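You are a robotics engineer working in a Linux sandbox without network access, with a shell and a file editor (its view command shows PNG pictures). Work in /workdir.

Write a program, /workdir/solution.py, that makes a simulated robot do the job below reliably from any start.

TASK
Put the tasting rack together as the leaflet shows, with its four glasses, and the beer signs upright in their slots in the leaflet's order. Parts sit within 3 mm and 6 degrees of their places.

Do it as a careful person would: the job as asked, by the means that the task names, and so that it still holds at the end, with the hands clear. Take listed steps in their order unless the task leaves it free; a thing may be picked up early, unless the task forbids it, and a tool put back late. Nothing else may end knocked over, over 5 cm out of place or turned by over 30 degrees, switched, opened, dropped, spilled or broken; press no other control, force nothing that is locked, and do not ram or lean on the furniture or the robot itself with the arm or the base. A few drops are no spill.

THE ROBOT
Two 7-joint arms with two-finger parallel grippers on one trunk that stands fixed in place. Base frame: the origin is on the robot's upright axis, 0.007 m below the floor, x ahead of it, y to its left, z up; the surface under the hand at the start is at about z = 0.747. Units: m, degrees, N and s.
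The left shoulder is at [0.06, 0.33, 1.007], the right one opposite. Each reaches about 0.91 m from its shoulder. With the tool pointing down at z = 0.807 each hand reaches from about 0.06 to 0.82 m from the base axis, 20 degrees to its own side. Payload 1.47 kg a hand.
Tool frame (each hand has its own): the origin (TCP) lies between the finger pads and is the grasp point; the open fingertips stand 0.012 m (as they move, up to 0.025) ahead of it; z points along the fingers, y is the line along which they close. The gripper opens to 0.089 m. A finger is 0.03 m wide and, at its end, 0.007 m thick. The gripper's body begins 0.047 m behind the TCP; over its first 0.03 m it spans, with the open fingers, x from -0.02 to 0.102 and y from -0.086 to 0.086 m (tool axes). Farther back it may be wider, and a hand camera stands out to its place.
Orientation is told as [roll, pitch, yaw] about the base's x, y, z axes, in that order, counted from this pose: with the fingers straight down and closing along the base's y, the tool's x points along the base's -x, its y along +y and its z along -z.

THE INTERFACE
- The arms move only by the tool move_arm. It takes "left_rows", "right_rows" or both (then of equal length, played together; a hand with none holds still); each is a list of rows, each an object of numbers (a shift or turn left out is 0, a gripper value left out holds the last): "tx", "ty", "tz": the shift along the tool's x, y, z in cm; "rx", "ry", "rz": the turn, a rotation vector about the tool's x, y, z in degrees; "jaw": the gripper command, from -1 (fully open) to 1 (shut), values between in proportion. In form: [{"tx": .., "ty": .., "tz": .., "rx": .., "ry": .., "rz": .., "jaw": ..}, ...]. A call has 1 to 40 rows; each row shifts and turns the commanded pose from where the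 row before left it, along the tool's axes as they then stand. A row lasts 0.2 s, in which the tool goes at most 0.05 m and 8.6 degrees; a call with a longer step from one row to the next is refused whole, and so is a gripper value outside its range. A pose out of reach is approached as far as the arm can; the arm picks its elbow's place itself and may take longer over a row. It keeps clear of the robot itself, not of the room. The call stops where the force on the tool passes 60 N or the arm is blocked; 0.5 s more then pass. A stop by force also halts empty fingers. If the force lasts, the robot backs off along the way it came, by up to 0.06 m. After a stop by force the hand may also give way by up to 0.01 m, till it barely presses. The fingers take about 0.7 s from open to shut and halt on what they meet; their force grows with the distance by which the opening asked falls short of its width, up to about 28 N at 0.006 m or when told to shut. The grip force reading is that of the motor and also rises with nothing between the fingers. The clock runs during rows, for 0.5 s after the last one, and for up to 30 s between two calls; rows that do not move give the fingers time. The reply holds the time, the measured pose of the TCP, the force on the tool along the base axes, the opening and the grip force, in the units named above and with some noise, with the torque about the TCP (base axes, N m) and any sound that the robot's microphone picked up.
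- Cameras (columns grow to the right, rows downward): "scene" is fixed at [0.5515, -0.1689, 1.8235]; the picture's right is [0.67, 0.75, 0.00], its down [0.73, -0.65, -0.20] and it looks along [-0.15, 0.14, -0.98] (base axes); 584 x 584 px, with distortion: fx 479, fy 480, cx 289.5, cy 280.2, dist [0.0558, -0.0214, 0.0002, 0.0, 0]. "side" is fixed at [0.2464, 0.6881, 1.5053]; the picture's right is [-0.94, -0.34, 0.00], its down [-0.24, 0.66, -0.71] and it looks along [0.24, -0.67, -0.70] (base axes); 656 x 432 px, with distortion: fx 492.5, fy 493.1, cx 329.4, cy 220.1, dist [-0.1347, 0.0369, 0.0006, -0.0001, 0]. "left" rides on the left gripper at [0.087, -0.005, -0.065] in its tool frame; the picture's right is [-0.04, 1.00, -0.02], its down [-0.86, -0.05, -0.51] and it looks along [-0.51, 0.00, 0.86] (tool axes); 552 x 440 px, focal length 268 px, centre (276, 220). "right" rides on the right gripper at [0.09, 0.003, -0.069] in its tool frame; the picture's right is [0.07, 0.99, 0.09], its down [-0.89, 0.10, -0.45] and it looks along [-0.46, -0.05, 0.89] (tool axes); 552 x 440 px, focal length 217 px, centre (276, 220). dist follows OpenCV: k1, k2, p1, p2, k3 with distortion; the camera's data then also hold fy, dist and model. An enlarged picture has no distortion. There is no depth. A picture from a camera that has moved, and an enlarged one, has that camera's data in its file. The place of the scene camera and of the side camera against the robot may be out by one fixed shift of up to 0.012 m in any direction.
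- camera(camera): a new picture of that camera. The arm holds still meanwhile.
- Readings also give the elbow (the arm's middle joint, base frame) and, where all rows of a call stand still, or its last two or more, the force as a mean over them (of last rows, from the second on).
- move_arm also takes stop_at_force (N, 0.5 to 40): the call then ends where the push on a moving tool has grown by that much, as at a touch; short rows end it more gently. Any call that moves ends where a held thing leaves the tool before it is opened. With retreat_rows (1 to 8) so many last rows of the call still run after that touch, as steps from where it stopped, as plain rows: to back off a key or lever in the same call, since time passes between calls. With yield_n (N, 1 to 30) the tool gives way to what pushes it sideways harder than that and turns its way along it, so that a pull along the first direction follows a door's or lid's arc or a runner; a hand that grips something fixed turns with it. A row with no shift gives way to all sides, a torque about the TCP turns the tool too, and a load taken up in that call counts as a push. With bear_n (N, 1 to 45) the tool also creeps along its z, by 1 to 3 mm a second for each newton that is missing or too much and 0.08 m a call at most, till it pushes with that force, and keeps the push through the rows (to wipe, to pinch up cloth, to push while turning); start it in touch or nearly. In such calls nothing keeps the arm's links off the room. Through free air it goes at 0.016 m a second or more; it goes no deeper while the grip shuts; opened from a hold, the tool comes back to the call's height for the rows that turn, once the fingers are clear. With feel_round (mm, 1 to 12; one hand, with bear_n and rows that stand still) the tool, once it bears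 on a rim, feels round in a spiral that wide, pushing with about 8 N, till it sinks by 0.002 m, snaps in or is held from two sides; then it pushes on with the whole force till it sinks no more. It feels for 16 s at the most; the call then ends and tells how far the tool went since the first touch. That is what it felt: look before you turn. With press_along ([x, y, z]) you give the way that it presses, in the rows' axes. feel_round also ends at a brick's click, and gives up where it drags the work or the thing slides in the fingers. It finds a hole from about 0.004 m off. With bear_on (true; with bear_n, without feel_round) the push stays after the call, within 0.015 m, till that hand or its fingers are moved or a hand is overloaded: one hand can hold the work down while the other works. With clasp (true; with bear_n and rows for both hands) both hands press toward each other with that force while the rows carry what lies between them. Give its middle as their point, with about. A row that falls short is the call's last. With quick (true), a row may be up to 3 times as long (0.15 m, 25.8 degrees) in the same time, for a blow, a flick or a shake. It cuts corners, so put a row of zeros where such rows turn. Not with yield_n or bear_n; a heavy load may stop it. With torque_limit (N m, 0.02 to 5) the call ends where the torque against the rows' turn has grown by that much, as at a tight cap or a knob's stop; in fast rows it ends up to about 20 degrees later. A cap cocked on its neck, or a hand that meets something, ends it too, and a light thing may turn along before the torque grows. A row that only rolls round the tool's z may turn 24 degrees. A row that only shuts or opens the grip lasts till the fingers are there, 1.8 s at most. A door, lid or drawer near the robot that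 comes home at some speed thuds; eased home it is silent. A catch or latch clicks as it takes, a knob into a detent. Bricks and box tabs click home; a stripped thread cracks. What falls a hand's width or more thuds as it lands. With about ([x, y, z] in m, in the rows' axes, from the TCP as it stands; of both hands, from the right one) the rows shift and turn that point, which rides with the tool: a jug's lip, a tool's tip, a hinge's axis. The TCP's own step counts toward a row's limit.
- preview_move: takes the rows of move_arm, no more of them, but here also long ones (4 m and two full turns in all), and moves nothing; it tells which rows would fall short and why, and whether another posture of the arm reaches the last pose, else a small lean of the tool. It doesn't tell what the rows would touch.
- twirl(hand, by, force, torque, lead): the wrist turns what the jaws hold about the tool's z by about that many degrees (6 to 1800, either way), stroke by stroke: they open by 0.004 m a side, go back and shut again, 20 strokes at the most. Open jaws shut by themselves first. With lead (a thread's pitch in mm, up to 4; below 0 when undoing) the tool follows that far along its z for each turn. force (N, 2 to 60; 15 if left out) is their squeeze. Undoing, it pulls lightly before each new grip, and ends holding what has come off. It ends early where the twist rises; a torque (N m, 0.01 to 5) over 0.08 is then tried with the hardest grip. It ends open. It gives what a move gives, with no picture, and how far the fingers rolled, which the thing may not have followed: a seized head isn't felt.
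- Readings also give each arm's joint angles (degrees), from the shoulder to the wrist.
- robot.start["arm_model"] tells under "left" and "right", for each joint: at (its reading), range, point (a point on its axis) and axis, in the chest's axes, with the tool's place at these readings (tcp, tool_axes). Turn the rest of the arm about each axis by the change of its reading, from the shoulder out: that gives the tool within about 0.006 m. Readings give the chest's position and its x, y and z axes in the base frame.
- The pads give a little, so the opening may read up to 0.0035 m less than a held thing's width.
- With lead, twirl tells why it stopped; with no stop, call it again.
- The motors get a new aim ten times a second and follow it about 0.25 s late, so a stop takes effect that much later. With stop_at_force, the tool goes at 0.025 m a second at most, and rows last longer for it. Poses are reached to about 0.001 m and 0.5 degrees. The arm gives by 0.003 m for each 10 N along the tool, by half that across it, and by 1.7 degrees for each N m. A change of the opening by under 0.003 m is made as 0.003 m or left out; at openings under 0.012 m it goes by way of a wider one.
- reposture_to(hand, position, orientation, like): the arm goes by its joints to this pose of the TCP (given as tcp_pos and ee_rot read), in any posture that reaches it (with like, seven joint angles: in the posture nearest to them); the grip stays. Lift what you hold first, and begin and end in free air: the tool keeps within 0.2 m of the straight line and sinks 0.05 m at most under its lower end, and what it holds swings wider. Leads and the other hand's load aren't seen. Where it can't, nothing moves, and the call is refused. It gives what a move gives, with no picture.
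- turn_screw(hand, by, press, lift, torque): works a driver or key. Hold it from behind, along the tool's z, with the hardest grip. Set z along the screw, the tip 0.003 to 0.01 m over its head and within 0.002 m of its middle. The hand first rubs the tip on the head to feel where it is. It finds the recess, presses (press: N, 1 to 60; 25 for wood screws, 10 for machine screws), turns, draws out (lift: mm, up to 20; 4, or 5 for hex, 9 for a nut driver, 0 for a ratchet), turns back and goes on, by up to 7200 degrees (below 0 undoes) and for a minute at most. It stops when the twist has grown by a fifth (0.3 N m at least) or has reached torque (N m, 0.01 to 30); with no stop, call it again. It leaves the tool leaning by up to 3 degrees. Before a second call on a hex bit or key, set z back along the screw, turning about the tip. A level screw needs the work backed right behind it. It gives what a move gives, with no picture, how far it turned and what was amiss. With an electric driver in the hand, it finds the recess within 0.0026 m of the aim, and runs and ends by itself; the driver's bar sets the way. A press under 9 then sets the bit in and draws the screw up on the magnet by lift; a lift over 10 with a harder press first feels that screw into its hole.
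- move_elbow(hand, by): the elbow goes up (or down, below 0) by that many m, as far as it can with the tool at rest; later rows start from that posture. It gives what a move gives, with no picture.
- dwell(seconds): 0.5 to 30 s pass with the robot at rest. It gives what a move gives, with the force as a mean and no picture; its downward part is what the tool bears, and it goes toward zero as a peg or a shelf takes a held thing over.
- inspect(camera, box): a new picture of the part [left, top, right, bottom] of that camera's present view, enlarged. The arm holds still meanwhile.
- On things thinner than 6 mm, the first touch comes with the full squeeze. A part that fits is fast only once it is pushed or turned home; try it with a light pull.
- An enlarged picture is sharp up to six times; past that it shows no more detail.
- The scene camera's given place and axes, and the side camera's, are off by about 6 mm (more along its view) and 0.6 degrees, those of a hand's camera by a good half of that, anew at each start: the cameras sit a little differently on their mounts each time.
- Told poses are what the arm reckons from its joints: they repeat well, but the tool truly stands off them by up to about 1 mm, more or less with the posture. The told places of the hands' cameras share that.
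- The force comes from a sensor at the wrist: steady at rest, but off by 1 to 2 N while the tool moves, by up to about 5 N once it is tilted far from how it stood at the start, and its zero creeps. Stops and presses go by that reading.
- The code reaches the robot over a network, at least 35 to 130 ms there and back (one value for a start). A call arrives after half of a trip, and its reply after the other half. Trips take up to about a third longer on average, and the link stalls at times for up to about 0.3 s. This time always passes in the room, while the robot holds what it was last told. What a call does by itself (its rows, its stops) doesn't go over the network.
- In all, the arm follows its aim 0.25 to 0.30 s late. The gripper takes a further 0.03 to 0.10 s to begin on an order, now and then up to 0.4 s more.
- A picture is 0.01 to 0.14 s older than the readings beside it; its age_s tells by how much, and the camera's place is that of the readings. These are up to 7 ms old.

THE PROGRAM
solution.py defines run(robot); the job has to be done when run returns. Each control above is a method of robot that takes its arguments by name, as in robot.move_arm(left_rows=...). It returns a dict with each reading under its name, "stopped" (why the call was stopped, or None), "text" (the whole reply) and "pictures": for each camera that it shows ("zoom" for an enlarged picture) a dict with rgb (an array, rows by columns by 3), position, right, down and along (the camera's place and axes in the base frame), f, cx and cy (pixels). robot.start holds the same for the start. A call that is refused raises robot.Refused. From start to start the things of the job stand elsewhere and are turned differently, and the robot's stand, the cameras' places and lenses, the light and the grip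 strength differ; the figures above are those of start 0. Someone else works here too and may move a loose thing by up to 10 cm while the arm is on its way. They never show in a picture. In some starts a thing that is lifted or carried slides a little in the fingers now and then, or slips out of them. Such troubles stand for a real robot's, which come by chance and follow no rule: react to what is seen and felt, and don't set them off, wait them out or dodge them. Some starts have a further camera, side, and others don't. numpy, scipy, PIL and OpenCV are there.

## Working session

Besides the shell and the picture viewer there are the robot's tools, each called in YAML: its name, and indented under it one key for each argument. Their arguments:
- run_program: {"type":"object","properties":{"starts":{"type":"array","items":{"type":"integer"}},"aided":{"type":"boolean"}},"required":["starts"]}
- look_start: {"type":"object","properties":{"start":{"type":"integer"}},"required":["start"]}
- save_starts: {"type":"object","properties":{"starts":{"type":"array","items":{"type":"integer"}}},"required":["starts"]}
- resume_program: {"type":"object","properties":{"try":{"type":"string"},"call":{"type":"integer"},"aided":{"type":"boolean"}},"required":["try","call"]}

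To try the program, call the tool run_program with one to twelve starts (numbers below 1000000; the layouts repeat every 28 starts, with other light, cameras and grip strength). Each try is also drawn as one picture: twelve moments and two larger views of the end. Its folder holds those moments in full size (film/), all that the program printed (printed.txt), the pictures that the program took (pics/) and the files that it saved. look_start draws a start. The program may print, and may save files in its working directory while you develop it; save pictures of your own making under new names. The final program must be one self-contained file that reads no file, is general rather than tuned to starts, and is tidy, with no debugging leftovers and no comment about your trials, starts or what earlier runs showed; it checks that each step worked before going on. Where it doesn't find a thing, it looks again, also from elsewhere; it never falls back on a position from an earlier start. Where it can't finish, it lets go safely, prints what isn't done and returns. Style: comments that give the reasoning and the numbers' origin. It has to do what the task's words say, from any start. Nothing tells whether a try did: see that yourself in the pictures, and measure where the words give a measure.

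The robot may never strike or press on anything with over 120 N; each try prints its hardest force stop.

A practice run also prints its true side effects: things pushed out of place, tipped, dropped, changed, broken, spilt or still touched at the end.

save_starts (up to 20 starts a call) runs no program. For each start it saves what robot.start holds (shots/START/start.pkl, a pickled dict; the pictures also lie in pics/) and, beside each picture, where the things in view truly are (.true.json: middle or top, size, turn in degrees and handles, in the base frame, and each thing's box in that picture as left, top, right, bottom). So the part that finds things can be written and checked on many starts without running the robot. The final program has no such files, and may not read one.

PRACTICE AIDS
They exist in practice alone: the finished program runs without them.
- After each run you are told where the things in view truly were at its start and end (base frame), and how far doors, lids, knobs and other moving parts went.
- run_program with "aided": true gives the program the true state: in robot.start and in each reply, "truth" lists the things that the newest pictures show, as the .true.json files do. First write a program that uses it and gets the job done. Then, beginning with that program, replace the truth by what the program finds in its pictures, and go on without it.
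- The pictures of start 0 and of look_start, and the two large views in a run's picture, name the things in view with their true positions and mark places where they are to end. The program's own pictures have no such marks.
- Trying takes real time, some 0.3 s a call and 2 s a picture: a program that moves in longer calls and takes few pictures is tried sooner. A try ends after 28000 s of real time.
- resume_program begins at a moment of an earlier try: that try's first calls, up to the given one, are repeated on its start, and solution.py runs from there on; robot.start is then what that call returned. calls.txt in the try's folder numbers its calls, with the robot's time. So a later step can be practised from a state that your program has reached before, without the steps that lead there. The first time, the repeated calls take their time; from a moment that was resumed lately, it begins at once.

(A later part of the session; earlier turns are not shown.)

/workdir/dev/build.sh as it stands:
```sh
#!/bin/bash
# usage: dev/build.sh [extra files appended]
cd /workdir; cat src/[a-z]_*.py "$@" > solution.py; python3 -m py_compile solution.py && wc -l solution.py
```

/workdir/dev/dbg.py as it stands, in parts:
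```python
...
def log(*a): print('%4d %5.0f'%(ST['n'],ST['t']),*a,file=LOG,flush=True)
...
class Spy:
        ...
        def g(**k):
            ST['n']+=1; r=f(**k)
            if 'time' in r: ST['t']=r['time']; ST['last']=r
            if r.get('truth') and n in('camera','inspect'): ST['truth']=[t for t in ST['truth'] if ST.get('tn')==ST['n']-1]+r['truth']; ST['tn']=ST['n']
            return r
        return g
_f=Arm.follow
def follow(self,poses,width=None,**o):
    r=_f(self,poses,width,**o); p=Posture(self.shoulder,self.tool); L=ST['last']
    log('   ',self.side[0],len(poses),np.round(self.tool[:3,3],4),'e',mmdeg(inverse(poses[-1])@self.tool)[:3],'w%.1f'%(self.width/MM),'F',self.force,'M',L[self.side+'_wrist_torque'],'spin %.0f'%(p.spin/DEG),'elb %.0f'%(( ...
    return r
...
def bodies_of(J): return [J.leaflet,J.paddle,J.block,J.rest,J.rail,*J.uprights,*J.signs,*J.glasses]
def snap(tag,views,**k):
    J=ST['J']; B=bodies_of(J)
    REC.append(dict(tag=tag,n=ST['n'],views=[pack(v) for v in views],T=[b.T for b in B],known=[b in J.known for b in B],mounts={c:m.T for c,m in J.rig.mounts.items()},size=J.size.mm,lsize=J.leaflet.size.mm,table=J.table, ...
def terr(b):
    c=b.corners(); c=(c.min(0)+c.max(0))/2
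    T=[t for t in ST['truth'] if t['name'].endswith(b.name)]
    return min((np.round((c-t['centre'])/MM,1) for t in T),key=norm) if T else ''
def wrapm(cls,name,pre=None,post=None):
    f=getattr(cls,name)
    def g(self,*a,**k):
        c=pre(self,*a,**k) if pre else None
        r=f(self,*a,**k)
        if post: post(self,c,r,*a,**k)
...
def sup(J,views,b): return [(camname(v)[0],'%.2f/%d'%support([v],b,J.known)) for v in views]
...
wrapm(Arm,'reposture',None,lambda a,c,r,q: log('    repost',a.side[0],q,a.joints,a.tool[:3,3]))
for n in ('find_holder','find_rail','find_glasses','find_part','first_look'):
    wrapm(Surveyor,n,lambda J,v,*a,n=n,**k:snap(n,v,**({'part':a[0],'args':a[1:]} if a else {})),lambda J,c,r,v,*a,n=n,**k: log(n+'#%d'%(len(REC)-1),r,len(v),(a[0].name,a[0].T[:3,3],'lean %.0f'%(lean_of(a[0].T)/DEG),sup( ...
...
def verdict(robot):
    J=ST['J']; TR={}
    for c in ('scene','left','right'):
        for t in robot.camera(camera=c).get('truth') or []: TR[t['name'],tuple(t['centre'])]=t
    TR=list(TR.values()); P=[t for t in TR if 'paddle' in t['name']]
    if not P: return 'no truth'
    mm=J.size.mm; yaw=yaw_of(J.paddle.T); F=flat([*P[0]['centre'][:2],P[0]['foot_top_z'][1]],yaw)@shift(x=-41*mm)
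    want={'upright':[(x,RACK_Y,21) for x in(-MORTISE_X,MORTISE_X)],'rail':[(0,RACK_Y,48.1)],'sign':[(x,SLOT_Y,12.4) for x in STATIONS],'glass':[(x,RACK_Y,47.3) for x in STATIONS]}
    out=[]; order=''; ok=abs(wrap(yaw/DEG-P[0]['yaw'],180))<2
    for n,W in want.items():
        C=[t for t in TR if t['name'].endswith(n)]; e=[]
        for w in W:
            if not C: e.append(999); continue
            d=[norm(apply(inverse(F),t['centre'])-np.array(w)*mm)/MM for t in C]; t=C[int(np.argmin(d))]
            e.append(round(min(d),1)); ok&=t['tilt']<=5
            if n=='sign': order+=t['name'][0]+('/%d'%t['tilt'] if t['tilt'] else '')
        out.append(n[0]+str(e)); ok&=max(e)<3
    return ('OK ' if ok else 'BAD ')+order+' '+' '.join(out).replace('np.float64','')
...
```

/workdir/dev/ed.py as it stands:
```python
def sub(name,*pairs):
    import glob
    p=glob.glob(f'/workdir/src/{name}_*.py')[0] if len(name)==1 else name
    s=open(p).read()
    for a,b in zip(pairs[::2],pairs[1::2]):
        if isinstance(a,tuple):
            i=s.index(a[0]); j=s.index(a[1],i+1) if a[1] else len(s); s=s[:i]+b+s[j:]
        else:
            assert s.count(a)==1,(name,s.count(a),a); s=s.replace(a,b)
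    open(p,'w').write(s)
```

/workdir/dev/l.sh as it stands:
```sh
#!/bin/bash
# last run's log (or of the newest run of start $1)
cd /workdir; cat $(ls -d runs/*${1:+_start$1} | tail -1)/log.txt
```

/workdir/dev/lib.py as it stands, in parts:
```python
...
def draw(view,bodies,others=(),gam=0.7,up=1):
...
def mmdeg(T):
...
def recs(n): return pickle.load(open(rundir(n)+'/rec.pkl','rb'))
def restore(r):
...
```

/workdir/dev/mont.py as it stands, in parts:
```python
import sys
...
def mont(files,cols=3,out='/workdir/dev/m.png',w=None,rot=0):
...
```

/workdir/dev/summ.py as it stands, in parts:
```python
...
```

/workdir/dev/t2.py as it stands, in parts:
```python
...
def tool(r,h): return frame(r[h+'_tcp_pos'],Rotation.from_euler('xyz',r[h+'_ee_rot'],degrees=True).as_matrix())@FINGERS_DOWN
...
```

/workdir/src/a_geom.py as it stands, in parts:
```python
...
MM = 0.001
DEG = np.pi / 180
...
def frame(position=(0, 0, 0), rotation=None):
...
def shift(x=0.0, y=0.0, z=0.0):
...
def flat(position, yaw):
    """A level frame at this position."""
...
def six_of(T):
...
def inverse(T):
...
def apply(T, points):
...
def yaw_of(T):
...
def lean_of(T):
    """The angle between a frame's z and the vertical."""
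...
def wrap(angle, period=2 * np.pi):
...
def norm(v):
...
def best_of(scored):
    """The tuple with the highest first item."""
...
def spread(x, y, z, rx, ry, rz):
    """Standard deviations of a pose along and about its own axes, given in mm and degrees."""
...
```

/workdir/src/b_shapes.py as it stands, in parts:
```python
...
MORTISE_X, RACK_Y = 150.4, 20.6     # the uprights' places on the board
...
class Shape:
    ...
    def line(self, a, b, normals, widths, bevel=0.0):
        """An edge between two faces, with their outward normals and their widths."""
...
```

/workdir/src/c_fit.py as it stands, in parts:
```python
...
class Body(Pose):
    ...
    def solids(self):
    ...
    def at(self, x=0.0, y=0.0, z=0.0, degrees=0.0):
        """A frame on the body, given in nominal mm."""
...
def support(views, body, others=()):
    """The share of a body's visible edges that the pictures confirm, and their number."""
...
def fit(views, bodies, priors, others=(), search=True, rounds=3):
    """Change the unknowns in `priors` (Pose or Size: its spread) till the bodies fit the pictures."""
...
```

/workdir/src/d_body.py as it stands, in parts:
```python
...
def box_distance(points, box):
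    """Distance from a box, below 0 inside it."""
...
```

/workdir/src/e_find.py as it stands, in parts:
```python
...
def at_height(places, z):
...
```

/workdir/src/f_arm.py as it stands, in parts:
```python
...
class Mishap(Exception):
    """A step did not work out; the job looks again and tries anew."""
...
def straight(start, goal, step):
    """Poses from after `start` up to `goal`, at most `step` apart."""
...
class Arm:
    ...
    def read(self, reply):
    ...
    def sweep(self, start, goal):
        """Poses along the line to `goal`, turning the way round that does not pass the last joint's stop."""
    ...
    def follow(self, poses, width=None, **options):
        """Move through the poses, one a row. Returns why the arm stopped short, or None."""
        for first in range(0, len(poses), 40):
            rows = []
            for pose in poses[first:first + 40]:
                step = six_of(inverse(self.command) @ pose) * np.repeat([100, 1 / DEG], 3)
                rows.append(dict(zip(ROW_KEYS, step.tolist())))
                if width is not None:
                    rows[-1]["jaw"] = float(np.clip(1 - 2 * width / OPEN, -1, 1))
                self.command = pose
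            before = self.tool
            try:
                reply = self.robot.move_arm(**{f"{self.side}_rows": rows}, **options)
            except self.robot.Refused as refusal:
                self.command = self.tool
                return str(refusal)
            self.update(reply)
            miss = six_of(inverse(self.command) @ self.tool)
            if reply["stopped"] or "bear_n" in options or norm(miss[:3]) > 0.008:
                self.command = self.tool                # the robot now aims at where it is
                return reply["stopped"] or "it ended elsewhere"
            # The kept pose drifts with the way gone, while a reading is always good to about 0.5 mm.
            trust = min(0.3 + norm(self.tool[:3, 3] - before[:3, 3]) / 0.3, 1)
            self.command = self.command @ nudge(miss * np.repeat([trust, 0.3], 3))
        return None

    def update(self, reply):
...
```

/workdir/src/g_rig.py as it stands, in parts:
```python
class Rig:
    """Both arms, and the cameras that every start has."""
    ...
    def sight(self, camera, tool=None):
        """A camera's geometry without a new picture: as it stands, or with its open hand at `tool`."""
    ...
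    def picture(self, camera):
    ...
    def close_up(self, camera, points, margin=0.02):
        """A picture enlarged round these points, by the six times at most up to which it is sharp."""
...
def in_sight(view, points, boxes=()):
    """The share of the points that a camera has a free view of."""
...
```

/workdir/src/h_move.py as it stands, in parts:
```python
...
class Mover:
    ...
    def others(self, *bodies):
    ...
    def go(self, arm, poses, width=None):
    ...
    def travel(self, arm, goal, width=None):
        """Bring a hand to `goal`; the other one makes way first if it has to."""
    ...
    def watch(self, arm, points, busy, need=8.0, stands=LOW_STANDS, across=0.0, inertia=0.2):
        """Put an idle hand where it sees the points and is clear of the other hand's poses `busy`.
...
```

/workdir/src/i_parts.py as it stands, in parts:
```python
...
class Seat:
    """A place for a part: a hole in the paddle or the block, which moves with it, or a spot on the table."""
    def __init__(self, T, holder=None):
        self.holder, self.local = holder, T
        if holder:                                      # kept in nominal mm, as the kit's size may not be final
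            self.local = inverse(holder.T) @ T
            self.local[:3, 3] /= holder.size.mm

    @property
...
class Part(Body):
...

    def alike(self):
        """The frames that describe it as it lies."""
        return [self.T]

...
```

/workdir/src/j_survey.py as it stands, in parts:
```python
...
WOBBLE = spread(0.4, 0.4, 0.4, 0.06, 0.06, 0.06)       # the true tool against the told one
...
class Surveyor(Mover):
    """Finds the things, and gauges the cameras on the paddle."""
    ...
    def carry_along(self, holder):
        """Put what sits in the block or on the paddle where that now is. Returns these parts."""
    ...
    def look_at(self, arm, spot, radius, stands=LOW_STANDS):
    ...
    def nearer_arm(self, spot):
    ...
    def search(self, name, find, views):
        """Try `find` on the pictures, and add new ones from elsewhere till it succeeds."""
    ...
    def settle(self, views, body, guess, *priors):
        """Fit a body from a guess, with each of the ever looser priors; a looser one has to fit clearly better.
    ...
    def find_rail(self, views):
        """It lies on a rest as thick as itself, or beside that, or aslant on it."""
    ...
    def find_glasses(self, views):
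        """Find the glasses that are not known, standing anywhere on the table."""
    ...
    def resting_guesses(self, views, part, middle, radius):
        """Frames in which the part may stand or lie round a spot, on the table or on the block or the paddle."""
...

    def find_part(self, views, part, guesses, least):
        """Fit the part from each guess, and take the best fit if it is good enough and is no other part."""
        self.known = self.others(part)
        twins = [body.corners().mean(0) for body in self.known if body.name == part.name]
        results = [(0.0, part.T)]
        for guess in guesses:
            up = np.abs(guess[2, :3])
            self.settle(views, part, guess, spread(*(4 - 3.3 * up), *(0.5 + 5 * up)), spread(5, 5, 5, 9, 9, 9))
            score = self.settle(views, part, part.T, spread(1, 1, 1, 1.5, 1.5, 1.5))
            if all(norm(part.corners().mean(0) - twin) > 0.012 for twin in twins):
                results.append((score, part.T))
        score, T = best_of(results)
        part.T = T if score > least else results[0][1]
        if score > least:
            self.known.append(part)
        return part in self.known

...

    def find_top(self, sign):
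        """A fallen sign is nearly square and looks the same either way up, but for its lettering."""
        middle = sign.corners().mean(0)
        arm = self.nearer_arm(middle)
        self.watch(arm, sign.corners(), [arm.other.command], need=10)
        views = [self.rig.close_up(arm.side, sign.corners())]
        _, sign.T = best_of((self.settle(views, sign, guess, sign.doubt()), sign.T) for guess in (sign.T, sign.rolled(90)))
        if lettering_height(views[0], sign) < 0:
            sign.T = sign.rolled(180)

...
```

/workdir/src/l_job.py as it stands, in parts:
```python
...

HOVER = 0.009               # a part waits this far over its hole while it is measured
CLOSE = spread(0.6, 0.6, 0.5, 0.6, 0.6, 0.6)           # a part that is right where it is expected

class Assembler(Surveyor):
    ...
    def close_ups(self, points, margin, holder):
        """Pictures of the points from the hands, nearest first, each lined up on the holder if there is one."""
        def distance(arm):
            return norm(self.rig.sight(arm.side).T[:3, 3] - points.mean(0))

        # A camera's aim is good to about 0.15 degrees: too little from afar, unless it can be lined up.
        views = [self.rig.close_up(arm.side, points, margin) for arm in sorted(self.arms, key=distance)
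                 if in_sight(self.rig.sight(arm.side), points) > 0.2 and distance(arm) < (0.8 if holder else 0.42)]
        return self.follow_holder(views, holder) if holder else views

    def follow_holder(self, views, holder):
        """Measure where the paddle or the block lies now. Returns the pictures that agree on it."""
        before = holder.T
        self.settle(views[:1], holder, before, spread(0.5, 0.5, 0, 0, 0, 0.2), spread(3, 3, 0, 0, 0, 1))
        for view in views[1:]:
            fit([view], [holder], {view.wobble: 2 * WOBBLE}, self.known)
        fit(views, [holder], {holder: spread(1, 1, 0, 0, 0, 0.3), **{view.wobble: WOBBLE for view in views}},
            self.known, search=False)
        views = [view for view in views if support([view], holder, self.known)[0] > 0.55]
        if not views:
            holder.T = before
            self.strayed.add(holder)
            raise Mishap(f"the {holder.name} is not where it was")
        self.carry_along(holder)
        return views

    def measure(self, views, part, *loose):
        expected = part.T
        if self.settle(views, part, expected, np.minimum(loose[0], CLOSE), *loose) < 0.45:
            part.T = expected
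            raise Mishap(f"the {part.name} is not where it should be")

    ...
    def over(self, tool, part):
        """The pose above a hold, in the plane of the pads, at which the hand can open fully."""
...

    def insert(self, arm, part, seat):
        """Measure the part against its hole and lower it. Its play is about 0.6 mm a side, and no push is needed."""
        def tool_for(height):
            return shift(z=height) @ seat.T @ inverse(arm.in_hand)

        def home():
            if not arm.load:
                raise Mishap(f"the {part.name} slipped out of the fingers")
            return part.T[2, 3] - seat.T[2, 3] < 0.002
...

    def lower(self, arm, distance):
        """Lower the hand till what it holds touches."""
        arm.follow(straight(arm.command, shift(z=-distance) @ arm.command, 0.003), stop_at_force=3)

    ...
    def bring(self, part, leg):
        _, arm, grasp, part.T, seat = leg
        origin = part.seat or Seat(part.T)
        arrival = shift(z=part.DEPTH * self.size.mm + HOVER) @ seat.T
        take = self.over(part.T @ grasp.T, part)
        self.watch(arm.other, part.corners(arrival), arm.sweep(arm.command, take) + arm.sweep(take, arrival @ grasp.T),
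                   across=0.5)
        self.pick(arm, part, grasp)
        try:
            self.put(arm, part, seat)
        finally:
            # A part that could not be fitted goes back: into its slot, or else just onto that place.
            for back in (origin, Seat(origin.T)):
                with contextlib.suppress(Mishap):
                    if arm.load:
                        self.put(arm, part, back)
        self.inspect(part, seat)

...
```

View /workdir/runs/016_start8/film.png

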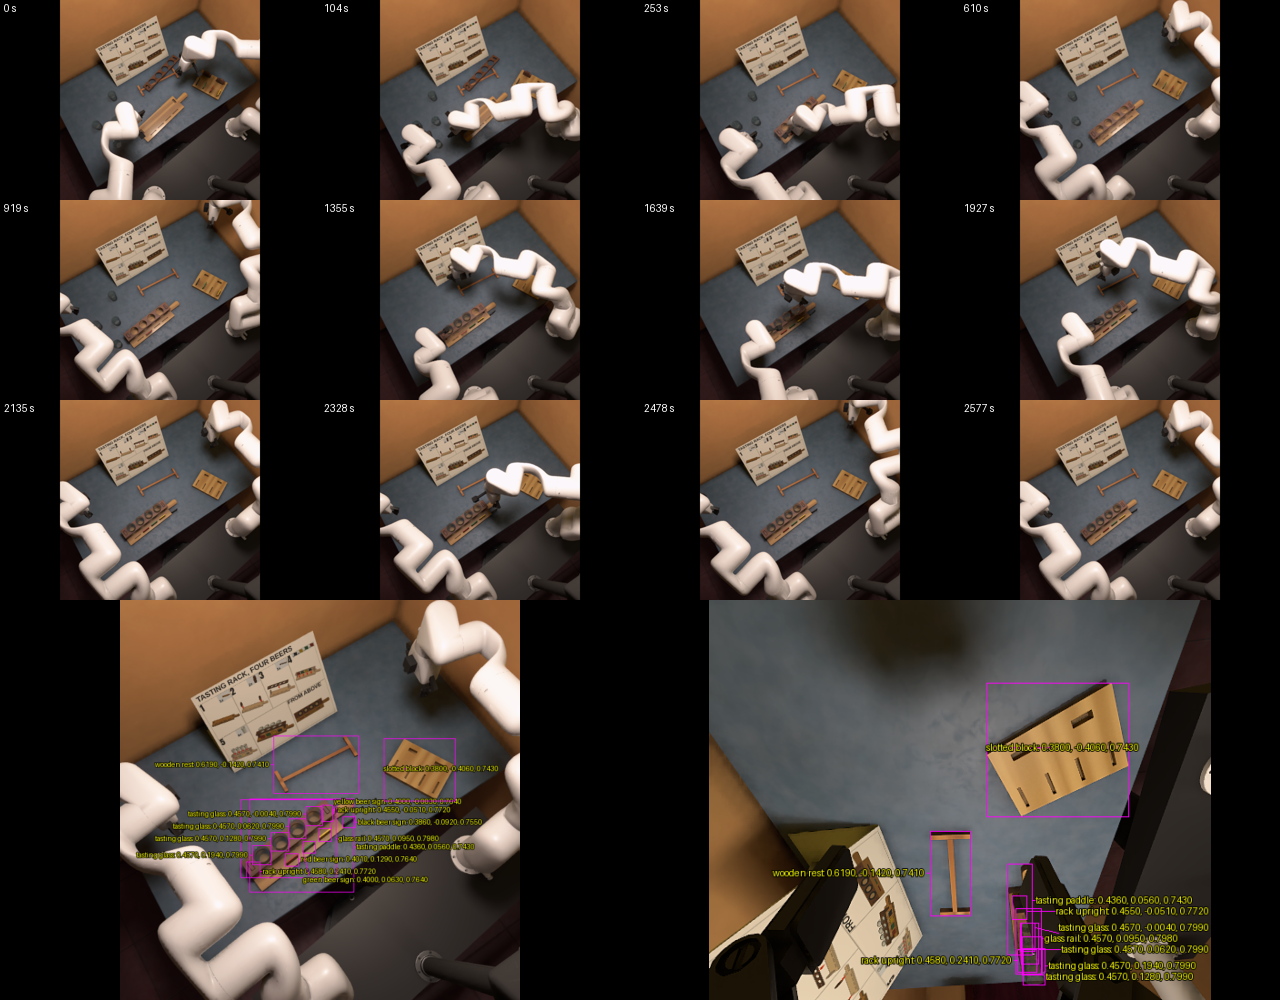

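```bash
cd /workdir; dev/l.sh 8 | awk '$1>=91 && $1<=125' | cut -c1-330; cat > dev/v.py <<'E'
exec(open('/workdir/dev/lib.py').read())
R=recs(sys.argv[1]); ims=[]
for i in map(int,sys.argv[2:]):
    J,V,p=restore(R[i]); T=p.T
    if 'prior' in R[i]: print(i,J.settle(V,p,p.T,np.minimum(R[i]['prior'][0],CLOSE),*R[i]['prior']),mmdeg(inverse(T)@p.T))
    print([(v.cam,support([v],p,J.known)) for v in V])
    ims+=[draw(v,list({p,J.paddle,J.block}),J.known) for v in V]
mont(ims,cols=2)
E
python3 dev/v.py 16_8 25 27
```

```text
  91   159   paddle#20 [0.4 0.  0. ] [('r', '0.98/61'), ('l', '0.82/130')] [array([-0.2,  0.2,  0.1]), array([ 0.1,  0.5, -0.1])]
  91   159   measure#21 rail [-0.  -0.3 -0.2 -0.1 -0.  -0. ] [('r', '0.93/151'), ('l', '0.95/238')] [-0.1  0.3  0.1]
  91   159 SITS rail [ 0.7 -0.5 -0.1 -0.2  0.  -0. ] True
  91   159 PLAN sign 3.22 right w5 (0, 12) [ 5.  0. 46.] from [ 0.343 -0.382  0.752] to [0.359 0.104 0.752] paddle 
  92   162     l 10 [0.42  0.35  1.015] e [-0.4  0.4 -0.3] w88.9 F [0.1 0.2 0.3] M [-0.02, 0.02, 0.0] spin 180 elb -3 gap 195   
  93   169     r 29 [ 0.344 -0.387  0.843] e [-0.6 -0.1 -0.5] w88.9 F [0.1 0.2 0.4] M [-0.04, 0.02, 0.02] spin 311 elb 143 gap 406   
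  94   169   block#22 [-0.3  0.8  0. ] [('r', '0.94/183')] [array([ 0. ,  0.2, -0.6])]
  94   169   measure#23 sign [ 0.1  0.1 -0.   0.   0.1 -0.1] [('r', '0.75/40')] [0.5 0.6 0.2]
  95   170     r 4 [ 0.345 -0.386  0.843] e [-0.   0.2 -0.3] w21.2 F [0.  0.1 0.2] M [-0.02, 0.01, 0.02] spin 311 elb 142 gap 406   
  96   173     r 12 [ 0.346 -0.387  0.797] e [-0.5  0.4  0.7] w21.2 F [0.3 0.3 0.1] M [-0.06, 0.04, 0.03] spin 313 elb 120 gap 406 {'stop_at_force': 6}  
  97   175     r 3 [ 0.346 -0.387  0.797] e [-0.3  0.2  0.4] w5.0 F [0.4 0.2 0.1] M [-0.04, 0.05, 0.03] spin 313 elb 120 gap 406   
  98   176     r 4 [ 0.346 -0.387  0.816] e [-0.3  0.3 -0.2] w4.7 F [ 0.2  0.  -0.2] M [-0.01, 0.04, 0.02] spin 312 elb 131 gap 406 {'stop_at_force': 20}  
  99   181     r 20 [0.36  0.099 0.824] e [ 0.2 -0.3  1.4] w4.7 F [0.1 0.  0.1] M [0.0, 0.03, 0.02] spin 228 elb -34 gap 106   
 101   181   paddle#24 [ 0.9  0.3 -0. ] [('r', '0.91/36'), ('l', '0.87/51')] [array([ 0. ,  0. , -0.2]), array([ 0. ,  0.1, -0. ])]
 101   181   measure#25 sign [-2.1  0.5 -4.  -0.  -0.5 -0.5] [('r', '0.73/45'), ('l', '0.85/46')] [0.3 1.3 0.8]
 102   182     r 3 [0.36  0.095 0.819] e [-0.   0.  -0.3] w4.7 F [ 0.3 -0.1  0. ] M [0.0, 0.04, 0.03] spin 230 elb -33 gap 112   
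 103   184     r 10 [0.361 0.095 0.811] e [  2.9   0.2 -11.2] w4.7 F [ 0.3 -0.1  0.6] M [-0.02, 0.03, 0.02] spin 231 elb -34 gap 117 {'stop_at_force': 5} stopped in row 7 (right hand): the force on the tool changed by as much as was asked; the commanded pose now lies on the row's line, as far along as the tool got 
 104   186     r 2 [0.36  0.095 0.819] e [-0.1 -0.8 -0. ] w4.7 F [ 0.1  0.  -0.2] M [0.0, 0.03, 0.01] spin 229 elb -34 gap 113   
 106   186   paddle#26 [-0.3  0.  -0. ] [('r', '0.78/32'), ('l', '0.93/45')] [array([ 0.1,  0.1, -0.2]), array([ 0. ,  0.1, -0. ])]
 106   186   measure#27 sign [-0.  -0.  -0.5  0.3 -0.1 -0. ] [('r', '0.82/45'), ('l', '0.82/46')] [0.1 1.6 0.7]
 107   187     r 2 [0.36  0.095 0.82 ] e [ 0.1 -0.3 -0.3] w4.7 F [ 0.2 -0.1 -0.1] M [0.03, 0.05, 0.03] spin 230 elb -34 gap 112   
 108   189     r 10 [0.36  0.095 0.811] e [  2.4  -0.5 -10.6] w4.7 F [ 0.3 -0.1  0.5] M [0.02, 0.02, 0.02] spin 230 elb -34 gap 117 {'stop_at_force': 5} stopped in row 7 (right hand): the force on the tool changed by as much as was asked; the commanded pose now lies on the row's line, as far along as the tool got 
 109   206     r 5 [0.36  0.096 0.81 ] e [0.9 0.1 0.6] w4.7 F [-0.9  1.9  7.7] M [0.03, 0.06, 0.01] spin 230 elb -30 gap 117 {'bear_n': 8, 'feel_round': 4, 'press_along': [-0.21303038627497667, 0.005115775289391583, 0.9770321813362767]} it ended elsewhere 
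 110   207     r 2 [0.361 0.092 0.816] e [-3.4 -0.2  2.8] w4.7 F [ 0.   0.  -0.2] M [0.01, 0.0, 0.01] spin 230 elb -30 gap 115   
 112   207   paddle#28 [-5.1 -0.   0. ] [('r', '0.78/33'), ('l', '0.87/33')] [array([-0. ,  0.1,  0.1]), array([0. , 0.2, 0.1])]
 112   207   measure#29 sign [ 0.5  0.1  0.4  0.1 -0.2 -0.1] [('r', '0.85/45'), ('l', '0.63/46')] [-0.1  1.9  0.1]
 113   209     r 3 [0.36  0.099 0.817] e [-1.9  0.   1.9] w4.7 F [-0.3 -0.3  0.1] M [0.03, -0.04, 0.01] spin 230 elb -30 gap 110   
 115   209   paddle#30 [-0.3  0.4  0.2] [('r', '0.91/27'), ('l', '0.87/32')] [array([ 0.1, -0. , -0.2]), array([ 0.1,  0.2, -0. ])]
 115   209   measure#31 sign [ 1.  -0.   0.9 -0.7 -2.8 -0.4] [('r', '0.84/40'), ('l', '0.71/45')] [0.6 1.2 1.8]
 116   210     r 2 [0.36  0.098 0.817] e [-1.2 -0.3  0.8] w4.7 F [ 0.2 -0.2  0. ] M [0.02, 0.04, 0.03] spin 233 elb -28 gap 113   
 118   210   paddle#32 [0.2 0.2 0. ] [('r', '0.91/33'), ('l', '0.87/41')] [array([ 0.1, -0.1,  0. ]), array([ 0.2,  0.1, -0. ])]
 118   210   measure#33 sign [ 0.4 -0.2 -0.1  0.  -0.1 -0. ] [('r', '0.84/44'), ('l', '0.67/45')] [-0.1  0.7  0.9]
 119   211     r 2 [0.36  0.099 0.816] e [-1.1  0.   1.2] w4.7 F [-0.1 -0.1 -0.2] M [0.03, 0.01, 0.03] spin 233 elb -28 gap 113   
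 120   214     r 10 [0.36  0.1   0.802] e [ 1.3  0.1 -3.9] w4.7 F [0.4 0.5 0.7] M [-0.02, -0.01, 0.0] spin 234 elb -28 gap 121 {'stop_at_force': 5} stopped in row 10 (right hand): the force on the tool changed by as much as was asked; the commanded pose now lies on the row's line, as far along as the tool got 
 121   231     r 5 [0.36  0.1   0.802] e [-0.  -0.4  0.3] w4.7 F [ 0.5 -0.1  7.2] M [-0.11, -0.06, 0.03] spin 233 elb -26 gap 122 {'bear_n': 8, 'feel_round': 4, 'press_along': [-0.2722802470405743, -0.00839682947770748, 0.9621813552164924]} it ended elsewhere 
 122   232     r 4 [0.359 0.098 0.813] e [-2.6 -1.5  3.8] w4.7 F [ 0.   0.2 -0.2] M [-0.03, 0.01, 0.03] spin 234 elb -24 gap 116   
 124   232   paddle#34 [ 1.8 -0.4  0.7] [('r', '0.79/36'), ('l', '0.70/30')] [array([ 0. ,  0. , -0.1]), array([-0.1,  0.1,  0.1])]
 124   232   measure#35 sign [-0.9 -0.2 -0.1 -0.2  0.   0.2] [('r', '0.73/45'), ('l', '0.77/35')] [-0.2  1.4  0.7]
 125   234     r 2 [0.358 0.096 0.814] e [-1.5 -1.2  3.3] w4.7 F [0.  0.2 0.1] M [-0.03, 0.02, 0.03] spin 234 elb -24 gap 118   
25 0.6647821997587432 [-2.13  0.53 -4.01 -0.04 -0.51 -0.5 ]
[('right', (np.float64(0.7348561666466934), 45)), ('left', (np.float64(0.852736304073197), 46))]
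27 0.7692116204042346 [-0.02 -0.02 -0.5   0.32 -0.09 -0.03]
[('right', (np.float64(0.8166108383243382), 45)), ('left', (np.float64(0.8232117778486422), 46))]
```

View /workdir/dev/m.png

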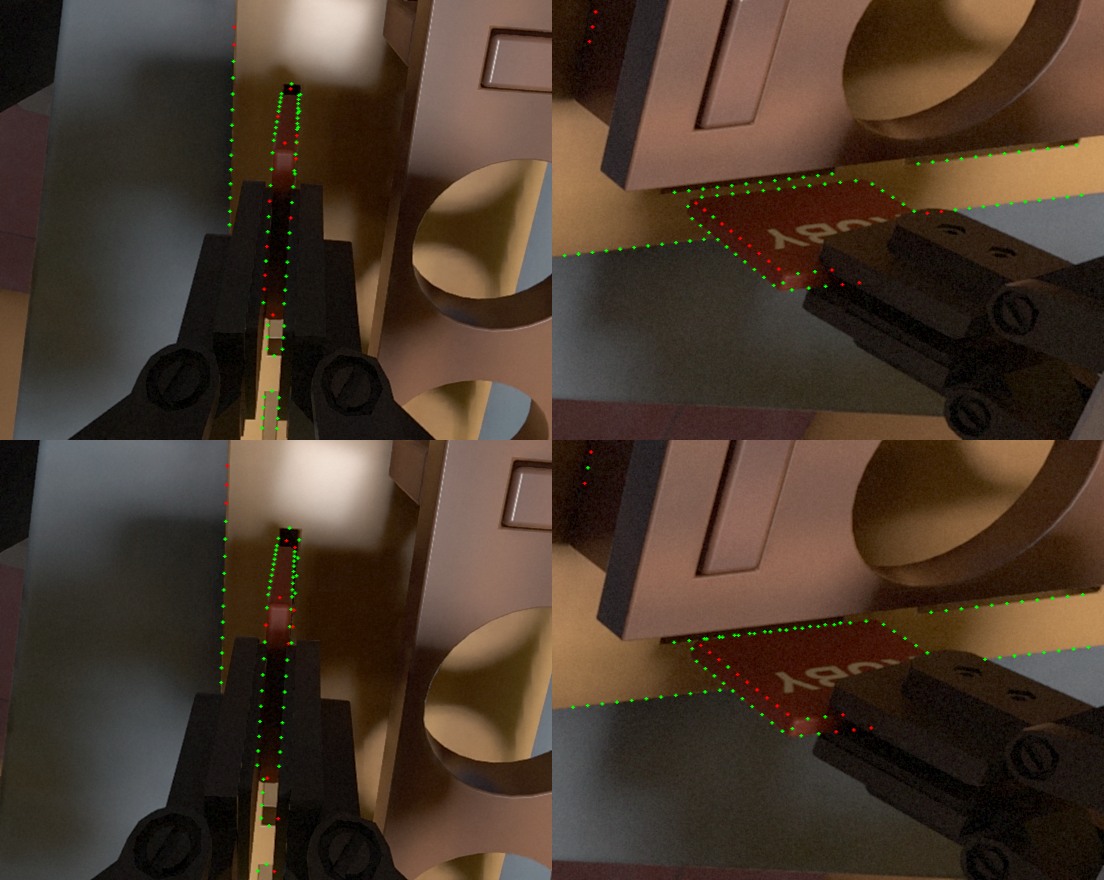

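```bash
cd /workdir; python3 - <<'E'
exec(open('dev/ed.py').read())
sub('f','''            if reply["stopped"] or "bear_n" in options or norm(miss[:3]) > 0.008:''','''            if reply["stopped"] or norm(miss[:3]) > 0.008:''')
sub('l',('    def follow_holder','    def measure'),'''    def line_up(self, views, holder, prior):
        """Fit the holder, and each picture's own small error. Returns how well each picture then agrees."""
        fit(views, [holder], {holder: prior}, self.known)
        # The rail hides much of the paddle, but its own edges then tie the pictures together.
        rails = {part: spread(0.7, 0.7, 0.3, 0.3, 0.1, 0.2) for part in self.carry_along(holder) if part is self.rail}
        for view in views:
            fit([view], [holder, *rails], {view.wobble: 2 * WOBBLE}, self.known)
        priors = {holder: spread(1.5, 1.5, 0, 0, 0, 0.4), **rails, **{view.wobble: WOBBLE for view in views}}
        fit(views, [holder, *rails], priors, self.known, search=False)
        self.carry_along(holder)
        return [support([view], holder, self.known) for view in views]

    def follow_holder(self, views, holder):
        """Measure where the paddle or the block lies now: they are loose, and a touch may shift them."""
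        before = holder.T
        still, nudged, pushed = (spread(mm, mm, 0, 0, 0, mm / 3) for mm in (0.6, 3, 7))
        for prior, least in ((still, 0.72), (nudged, 0.72), (pushed, 0.72), (still, 0.55)):
            if all(share > least or count < 12 for share, count in self.line_up(views, holder, prior)):
                return
            holder.T = before
            for view in views:
                view.wobble.T = np.eye(4)
        self.carry_along(holder)
        self.strayed.add(holder)
        raise Mishap(f"the {holder.name} is not where it was")

''','''        return self.follow_holder(views, holder) if holder else views
''','''        if holder:
            self.follow_holder(views, holder)
        return views
''',('    def insert','    def lower'),'''    def aim(self, arm, part, seat):
        """Measure the held part against its hole, and bring it over that. Returns the tool's pose at the seat."""
        for _ in range(3):
            views = self.close_ups(np.r_[part.corners(), part.corners(seat.T)], 0.025, seat.holder)
            # Between the pads it can only slide in their plane and swing about the closing line.
            closing = np.abs(arm.in_hand[1, :3])
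            slid = spread(*(4 - 3.4 * closing), *(0.8 + 5 * closing))
            self.measure(views, part, slid, 2.5 * slid)
            arm.in_hand = inverse(arm.tool) @ part.T
            home = seat.T @ inverse(arm.in_hand)
            if norm(home[:2, 3] - arm.tool[:2, 3]) < 0.004 and norm(six_of(inverse(home) @ arm.tool)[3:]) < 3 * DEG:
                break
            hover = part.hovering(home)
            self.go(arm, straight(arm.command, hover, 0.004) + [hover])
        return home

    def insert(self, arm, part, seat):
        """Lower the part into its hole. It needs no push, so at any touch it is lifted and aimed anew."""
        self.travel(arm, shift(z=0.01) @ part.hovering(seat.T) @ inverse(arm.in_hand))   # it may slide down on the way
        self.watch(arm.other, part.with_hole(seat), [arm.command], across=0.5, inertia=1.5)
        for along, across in NUDGES:
            home = self.aim(arm, part, seat)
            home = frame((along * np.cross(home[:3, 1], Z) + across * home[:3, 1]) * MM) @ home
            hover = part.hovering(home)
            self.go(arm, straight(arm.command, hover, 0.004) + [hover])
            arm.follow(straight(hover, shift(z=-0.0015) @ home, 0.002), stop_at_force=5)
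            if not arm.load:
                raise Mishap(f"the {part.name} slipped out of the fingers")
            if part.T[2, 3] - seat.T[2, 3] < 0.002:
                return
            self.go(arm, straight(arm.command, hover, 0.005))
        raise Mishap(f"the {part.name} does not go in")

''','''HOVER = 0.009               # a part waits this far over its hole while it is measured
''','''# A hole has 1.3 mm of play, so after two misses the aim is varied in such steps (mm): mostly along
# the pads, where the hand's own camera judges worst.
NUDGES = ((0, 0), (0, 0), (1.3, 0), (-1.3, 0), (0, 1), (0, -1), (2.5, 0), (-2.5, 0))
''','''        arrival = shift(z=part.DEPTH * self.size.mm + HOVER) @ seat.T
        take = self.over(part.T @ grasp.T, part)
        self.watch(arm.other, part.corners(arrival), arm.sweep(arm.command, take) + arm.sweep(take, arrival @ grasp.T),
                   across=0.5)
''','''        take, arrival = self.over(part.T @ grasp.T, part), part.hovering(seat.T) @ grasp.T
        self.watch(arm.other, part.with_hole(seat), arm.sweep(arm.command, take) + arm.sweep(take, arrival), across=0.5)
''')
sub('i','''    def alike(self):
        """The frames''','''    def hovering(self, T):
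        """A frame raised from its seat, so that the part waits 9 mm over its hole."""
        return shift(z=self.DEPTH * self.size.mm + 0.009) @ T

    def with_hole(self, seat):
        """The points to be seen while it is aimed: its corners, and the rim of the hole below them."""
        corners = self.corners(self.hovering(seat.T))
        return np.r_[corners, at_height(corners[:, :2], corners[:, 2].min() - 0.008)]

    def alike(self):
        """The frames''')
sub('j',('    def find_part','    def find_top'),'''    def pictures_of(self, points, margin):
        return [self.rig.close_up(camera, points, margin) for camera in Rig.CAMERAS
                if in_sight(self.rig.sight(camera), points) > 0.5]

    def find_part(self, part, guesses, least):
        """Check the guesses in enlarged pictures, and take the best fit if it is good enough and is no other part."""
        twins = [body.corners().mean(0) for body in self.known if body.name == part.name]
        results = [(least, part.T)]
        for guess in guesses:
            points = part.corners(guess)
            arm = self.nearer_arm(points.mean(0))
            self.watch(arm, points, [arm.other.command], inertia=2.0)
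            views, up = self.pictures_of(points, 0.03), np.abs(guess[2, :3])
            self.settle(views, part, guess, spread(*(4 - 3.3 * up), *(0.5 + 5 * up)), spread(5, 5, 5, 9, 9, 9))
            score = self.settle(views, part, part.T, spread(1, 1, 1, 1.5, 1.5, 1.5))
            if all(norm(part.corners().mean(0) - twin) > 0.012 for twin in twins):
                results.append((score, part.T))
                if score > 0.78:
                    break
        score, part.T = best_of(results)
        if score > least:
            self.known.append(part)
        return score > least

    def locate(self, part, likely=()):
        """Find a part anew: where it is likely to be, then all round where it was, then all over the table."""
        middle, part.seat = at_height(part.T[:2, 3], self.table_z), None
        self.known = self.others(part)
        near = self.nearer_arm(middle)
        wide = [self.look_at(arm, middle, 0.14) for arm in (near, near.other)] + [self.rig.picture("scene")]

        def find(views, middle, radius):
            if part is self.rail:
                return self.find_rail(views)
            return self.find_part(part, self.resting_guesses(views, part, middle, radius), 0.62)

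        if not (self.find_part(part, [part.T], 0.7)
                or part in self.glasses and self.find_glasses(wide)
                or any(find(self.pictures_of(middle[None], radius + 0.03), middle, radius) for radius in (0.09, 0.2))
                or self.find_part(part, likely, 0.7)):
            self.search(part.name, lambda views: find(views[-3:], self.table[0][:3, 3], norm(self.table[1][:2])), wide)
        if part in self.signs and lean_of(part.T) > 30 * DEG:
            self.find_top(part)

''')
sub('dev/dbg.py',"for n in ('find_holder','find_rail','find_glasses','find_part','first_look'):","""_st=Surveyor.settle
def settle(J,views,body,guess,*priors):
    if ST.get('fp') and len(priors)==2: body.T=guess; snap('guess',views,part=body,prior=priors)
    r=_st(J,views,body,guess,*priors)
    if ST.get('fp') and len(priors)==1: log('   guess#%d'%(len(REC)-1),'%.2f'%r,body.T[:3,3],'lean %.0f'%(lean_of(body.T)/DEG),sup(J,views,body),terr(body))
    return r
Surveyor.settle=settle
wrapm(Surveyor,'find_part',lambda J,*a:ST.update(fp=1),lambda J,c,r,p,*a:(ST.update(fp=0),log('find_part',r,p.name,p.T[:3,3])))
wrapm(Surveyor,'resting_guesses',lambda J,v,p,*a:snap('resting',v,part=p,args=a),lambda J,c,r,v,p,*a:log('resting#%d'%(len(REC)-1),a))
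for n in ('find_holder','find_rail','find_glasses','first_look'):""")
E
cat > dev/t9.py <<'E'
# replay holder alignment + measure; print part error relative to holder's truth
exec(open('/workdir/dev/lib.py').read())
R=recs(sys.argv[1])
for i in map(int,sys.argv[2:]):
    J,V,h=restore(R[i]); J2,_,p2=restore(R[i+1]); p=bodies_of(J)[R[i+1]['part']]
    for b in J.parts:
        if b is not p and b in J.known and min(box_distance(b.T[:3,3],bx) for bx in h.solids())<0.06 and b.name!='glass': b.seat=Seat(b.T,h)
    T=h.T; t0=time.time()
    try: J.follow_holder(V,h); J.measure(V,p,*R[i+1]['prior'])
    except Mishap as e: print(i,e); continue
    c=p.corners(); c=(c.min(0)+c.max(0))/2
    e=min((np.round((c-t['centre'])/MM,1) for t in R[i]['truth'] if t['name'].endswith(p.name)),key=norm)
    hc=h.at(41,0,-9.2)[:3,3]; he=[np.round((hc-t['centre'])/MM,1) for t in R[i]['truth'] if h.name in t['name']][:1]
    print(i,mmdeg(inverse(T)@h.T),[(v.cam,np.round(support([v],h,J.known),2),mmdeg(v.wobble.T)) for v in V],'part err',e,'holder err',he,'rel',mmdeg(inverse(h.T)@p.T)[:3]/J.size.mm*MM,'%.1fs'%(time.time()-t0))
E
python3 dev/t9.py 16_8 7 13 24 26 28 34 36 38
```

```text
7 [-0.16 -0.55  0.    0.    0.    0.05] [('right', array([ 1., 83.]), array([-0.22, -0.04, -0.39, -0.01, -0.  ,  0.  ])), ('left', array([  0.91, 232.  ]), array([-0.06,  0.4 , -0.24, -0.09, -0.01,  0.  ]))] part err [-0.6 -0.7 -0.8] holder err [array([-0.6,  1.1,  0.2])] rel [-149.675    21.9389   32.6299] 0.2s
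13 [0.45 0.33 0.   0.   0.   0.01] [('right', array([ 1., 87.]), array([-0.26, -0.1 ,  0.06,  0.01, -0.01, -0.01])), ('left', array([  0.98, 116.  ]), array([ 0.1 ,  0.43, -0.15, -0.11,  0.02,  0.01]))] part err [-0.6 -0.5 -0.3] holder err [array([-0.3, -0.1,  0.2])] rel [150.0564  21.2893  33.197 ] 0.2s
24 [ 0.43  0.24  0.    0.    0.   -0.03] [('right', array([ 0.84, 40.  ]), array([-0.09, -0.39, -0.25, -0.  ,  0.01, -0.02])), ('left', array([ 0.96, 50.  ]), array([ 0.56,  0.  , -0.34, -0.01,  0.08,  0.05]))] part err [ 0.3 -0.2  0.5] holder err [array([-0.3,  0.7,  0.2])] rel [-103.3745  -37.2899   22.9698] 0.2s
26 [-0.71  0.08  0.    0.    0.   -0.02] [('right', array([ 0.77, 31.  ]), array([ 0.03, -0.33, -0.26, -0.01,  0.02, -0.03])), ('left', array([ 0.95, 47.  ]), array([ 0.47,  0.04, -0.32, -0.02,  0.07,  0.03]))] part err [0.2 0.3 0.6] holder err [array([-0.2,  0.9,  0.2])] rel [-99.7352 -37.7744  17.9181] 0.2s
28 [-5.78  0.79  0.    0.    0.    0.18] [('right', array([ 0.83, 28.  ]), array([ 0.36, -0.35,  0.11,  0.01,  0.03, -0.03])), ('left', array([ 0.97, 37.  ]), array([ 0.53, -0.08, -0.23, -0.  ,  0.07,  0.02]))] part err [ 0.5  0.8 -0.1] holder err [array([0.2, 0.3, 0.2])] rel [-91.539  -37.3002  15.1551] 0.3s
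34 [ 0.44 -0.33  0.    0.    0.    0.65] [('right', array([ 0.78, 35.  ]), array([ 0.02, -0.6 ,  0.19,  0.03,  0.01, -0.01])), ('left', array([ 0.73, 32.  ]), array([ 0.65, -0.17, -0.27,  0.01,  0.09,  0.03]))] part err [ 0.2 -0.4  0.7] holder err [array([-1.7,  0.3,  0.2])] rel [-100.3022  -37.2796   13.9798] 0.2s
36 the paddle is not where it was
38 [-0.28  1.2   0.    0.    0.   -0.76] [('right', array([ 0.57, 19.  ]), array([ 0.19, -0.24,  0.15,  0.01,  0.03, -0.02])), ('left', array([ 0.64, 48.  ]), array([ 0.48, -0.07, -0.32, -0.  ,  0.09, -0.  ]))] part err [ 1.  -0.1  0.3] holder err [array([  2.2, -21.6,   0.2])] rel [-99.4981 -42.022   13.5571] 0.5s
```

```bash
cd /workdir; python3 - <<'E'
exec(open('dev/ed.py').read())
sub('l','''        self.carry_along(holder)
        return [support([view], holder, self.known) for view in views]
''','''        shares = [support([view], body, self.known) for view in views for body in (holder, *rails)]
        self.carry_along(holder)
        return shares
''')
sub('dev/dbg.py',"mm=J.size.mm; yaw=yaw_of(J.paddle.T); F=flat([*P[0]['centre'][:2],P[0]['foot_top_z'][1]],yaw)@shift(x=-41*mm)",
"""mm=J.size.mm; yaw=yaw_of(J.paddle.T); U=[t['centre'] for t in TR if 'upright' in t['name']]
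    if len(U)==2: yaw+=wrap(np.arctan2(*np.subtract(*U)[1::-1])-yaw,np.pi)
    F=flat([*P[0]['centre'][:2],P[0]['foot_top_z'][1]],yaw)@shift(x=-41*mm)""",
"'gap %.0f'%","'edge %.0f'%edge(self),'j3 %.0f'%self.joints[2],'gap %.0f'%",
"_f=Arm.follow","""def edge(a):
    J=ST['J']
    if J.table is None: return 0
    l=apply(inverse(J.table[0]),a.posture.centres[2:]); return -(np.maximum(l[:,0]-J.table[1][0],np.abs(l[:,1])-J.table[1][1])+a.posture.radii[2:]).max()/MM
_f=Arm.follow""","o or '',r or '',","o or '',(r or '')[:70],")
E
dev/build.sh dev/dbg.py;  dev/l.sh 20 | grep -v '^ *[0-9]* *[0-9]*     ' | cut -c1-200 | tail -32
```

```text
2280 solution.py
 170   321 PLAN glass 1.37 left w54 (180, 0) [ 0.  0. 90.] from [0.677 0.128 0.748] to [0.585 0.094 0.766] paddle 
 173   333   measure#46 glass [-0.4 -0.6 -0.5  0.   0.   0. ] [('l', '0.88/100')] [ 0.3  0.1 -1.1]
 180   345   paddle#47 [-0.1  0.4  0.2] [('l', '0.82/43'), ('r', '1.00/43')] [array([-0.1,  0.2,  0. ]), array([-0.2, -0.1,  0. ])]
 180   345   measure#48 glass [0.2 0.3 0.3 0.1 0.1 0. ] [('l', '0.86/99'), ('r', '0.64/31')] [ 0.2  0.4 -1. ]
 187   359   paddle#49 [-0.1 -0.3 -0. ] [('l', '0.68/72'), ('r', '0.96/43')] [array([-0. ,  0.1, -0.1]), array([-0.1, -0. ,  0. ])]
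 187   359   measure#50 glass [-0.4  0.1  0.1 -0.   0.3  0. ] [('l', '0.88/77'), ('r', '0.95/84')] [-0.5  0.9  0. ]
 187   359 SITS glass [ 0.6 -0.7  0.2  0.   0.2  0.2] True
 187   359 PLAN glass 2.08 left w54 (210, 12) [-4. -2. 90.] from [0.767 0.289 0.748] to [0.566 0.029 0.766] paddle 
 190   363   measure#51 glass [-0.5 -0.8 -0.4  0.   0.   0. ] [('l', '0.92/99')] [-0.   0.6 -1. ]
 197   376   paddle#52 [ 0.  -0.2 -0. ] [('l', '0.81/83'), ('r', '0.93/46')] [array([-0.1,  0. , -0. ]), array([-0.1, -0. ,  0. ])]
 197   376   measure#53 glass [-0.4  0.2  0.3  0.   0.1  0. ] [('l', '0.73/98'), ('r', '0.78/36')] [-0.1  0.2 -0.6]
 204   390   paddle#54 [-0.   0.1 -0. ] [('l', '0.86/97'), ('r', '0.95/66')] [array([-0.1,  0.1, -0.1]), array([-0.1, -0. ,  0. ])]
 204   390   measure#55 glass [ 0.3  0.4 -0.   0.3  0.  -0. ] [('l', '0.94/104'), ('r', '0.91/79')] [-0.1  1.  -0.1]
 204   390 SITS glass [ 0.7  0.1  0.1  0.  -0.1  0.1] True
 204   390 PLAN glass 1.09 left w54 (90, 0) [ 0.  0. 90.] from [0.455 0.23  0.748] to [ 0.548 -0.037  0.766] paddle 
 207   398   measure#56 glass [-0.1  0.3 -0.4  0.   0.   0. ] [('l', '0.90/100')] [-0.3  0.8 -1.1]
 215   412   paddle#57 [ 0.2 -0.1  0.1] [('l', '0.66/45'), ('r', '0.97/45')] [array([ 0. ,  0.1, -0.1]), array([-0.1, -0.1,  0.1])]
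 215   412   measure#58 glass [0.4 0.8 0.  0.2 0.  0. ] [('l', '0.85/99'), ('r', '0.70/53')] [ 0.4  1.2 -0.4]
 222   426   paddle#59 [-0.7  0.1 -0.1] [('l', '0.64/36'), ('r', '0.79/109')] [array([ 0.1,  0.1, -0.1]), array([-0.1, -0.1,  0.1])]
 222   426   measure#60 glass [-0.1 -0.2  0.7 -0.   0.   0. ] [('l', '0.72/74'), ('r', '0.85/78')] [0.3 0.3 0.3]
 222   426 SITS glass [-0.4 -1.1  0.5  0.1  0.1  0.3] True
 222   426 PLAN glass 1.62 left w54 (60, 0) [ 0.  0. 90.] from [0.573 0.355 0.748] to [ 0.53  -0.102  0.766] paddle 
 226   434   measure#61 glass [ 0.4 -0.2 -0.5  0.   0.   0. ] [('l', '0.90/99')] [ 0.1  0.4 -1.2]
 233   447   paddle#62 [ 1.1 -0.3  0.1] [('l', '0.79/43'), ('r', '1.00/51')] [array([0.1, 0. , 0. ]), array([-0.1, -0.1, -0. ])]
 233   447   measure#63 glass [ 0.   0.3  0.5 -0.1  0.3  0. ] [('l', '0.72/97'), ('r', '0.62/29')] [ 0.4 -0.1 -0.5]
 240   461   paddle#64 [0.  0.1 0. ] [('l', '0.94/73'), ('r', '1.00/54')] [array([ 0.1, -0. , -0. ]), array([-0.1, -0.1,  0. ])]
 240   461   measure#65 glass [-0.1 -0.2  0.3 -0.   0.2  0. ] [('l', '0.88/72'), ('r', '0.88/91')] [-0.2 -0.1  0.2]
 240   461 SITS glass [-0.3  0.1  0.4 -0.1  0.3  0.1] True
 244   470   paddle#66 [-0.3  0.1 -0. ] [('r', '0.91/68'), ('l', '0.98/85')] [array([-0.1, -0.1,  0.1]), array([-0.2,  0. ,  0. ])]
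 244   470 review True
 244   470 cpu 27.687807015
 244   470 VERDICT BAD bygr u[(1.7), (1.1)] r[(1.9)] s[(1.2), (1.1), (1.2), (1.3)] g[(2.0), (1.5), (2.4), (3.1)]
```

```bash
cd /workdir; python3 - <<'E'
exec(open('dev/ed.py').read())
sub('dev/dbg.py',"    want={","""    if len(U)==2:
        d=apply(inverse(F),np.mean(U,0))-np.array([0,RACK_Y,21])*mm
        if norm(d)<0.003: F=F@shift(*d[:2])
    want={""")
E
dev/build.sh dev/dbg.py; cat > dev/s.py <<'E'
# summary of a batch
import glob,sys,re
for d in sorted(glob.glob('/workdir/runs/%03d_*'%int(sys.argv[1])),key=lambda d:int(d.split('start')[1])):
    try: L=open(d+'/log.txt').read().split('\n')
    except Exception: print(d,'no log'); continue
    ins=[l for l in L if "'stop_at_force': 5" in l]; miss=[l.split()[0] for l in ins if abs(float(re.search(r'e \[(.*?)\]',l).group(1).split()[2]))>3.5]
    f=lambda k,g: g([float(m) for l in L for m in re.findall(' '+k+r' (-?\d+)',l)] or [0])
    print(d.split('start')[1],'|',L[-2][:11],L[-2][19:28],'ins',len(ins),'miss',miss,'edge',f('edge',min),'gap',f('gap',min),'elb',f('elb',max),'relay',sum('RELAY' in l for l in L),[l[:4]+l[17:60] for l in L if 'MISHAP' in l][:6])
E
```

```text
2283 solution.py
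```

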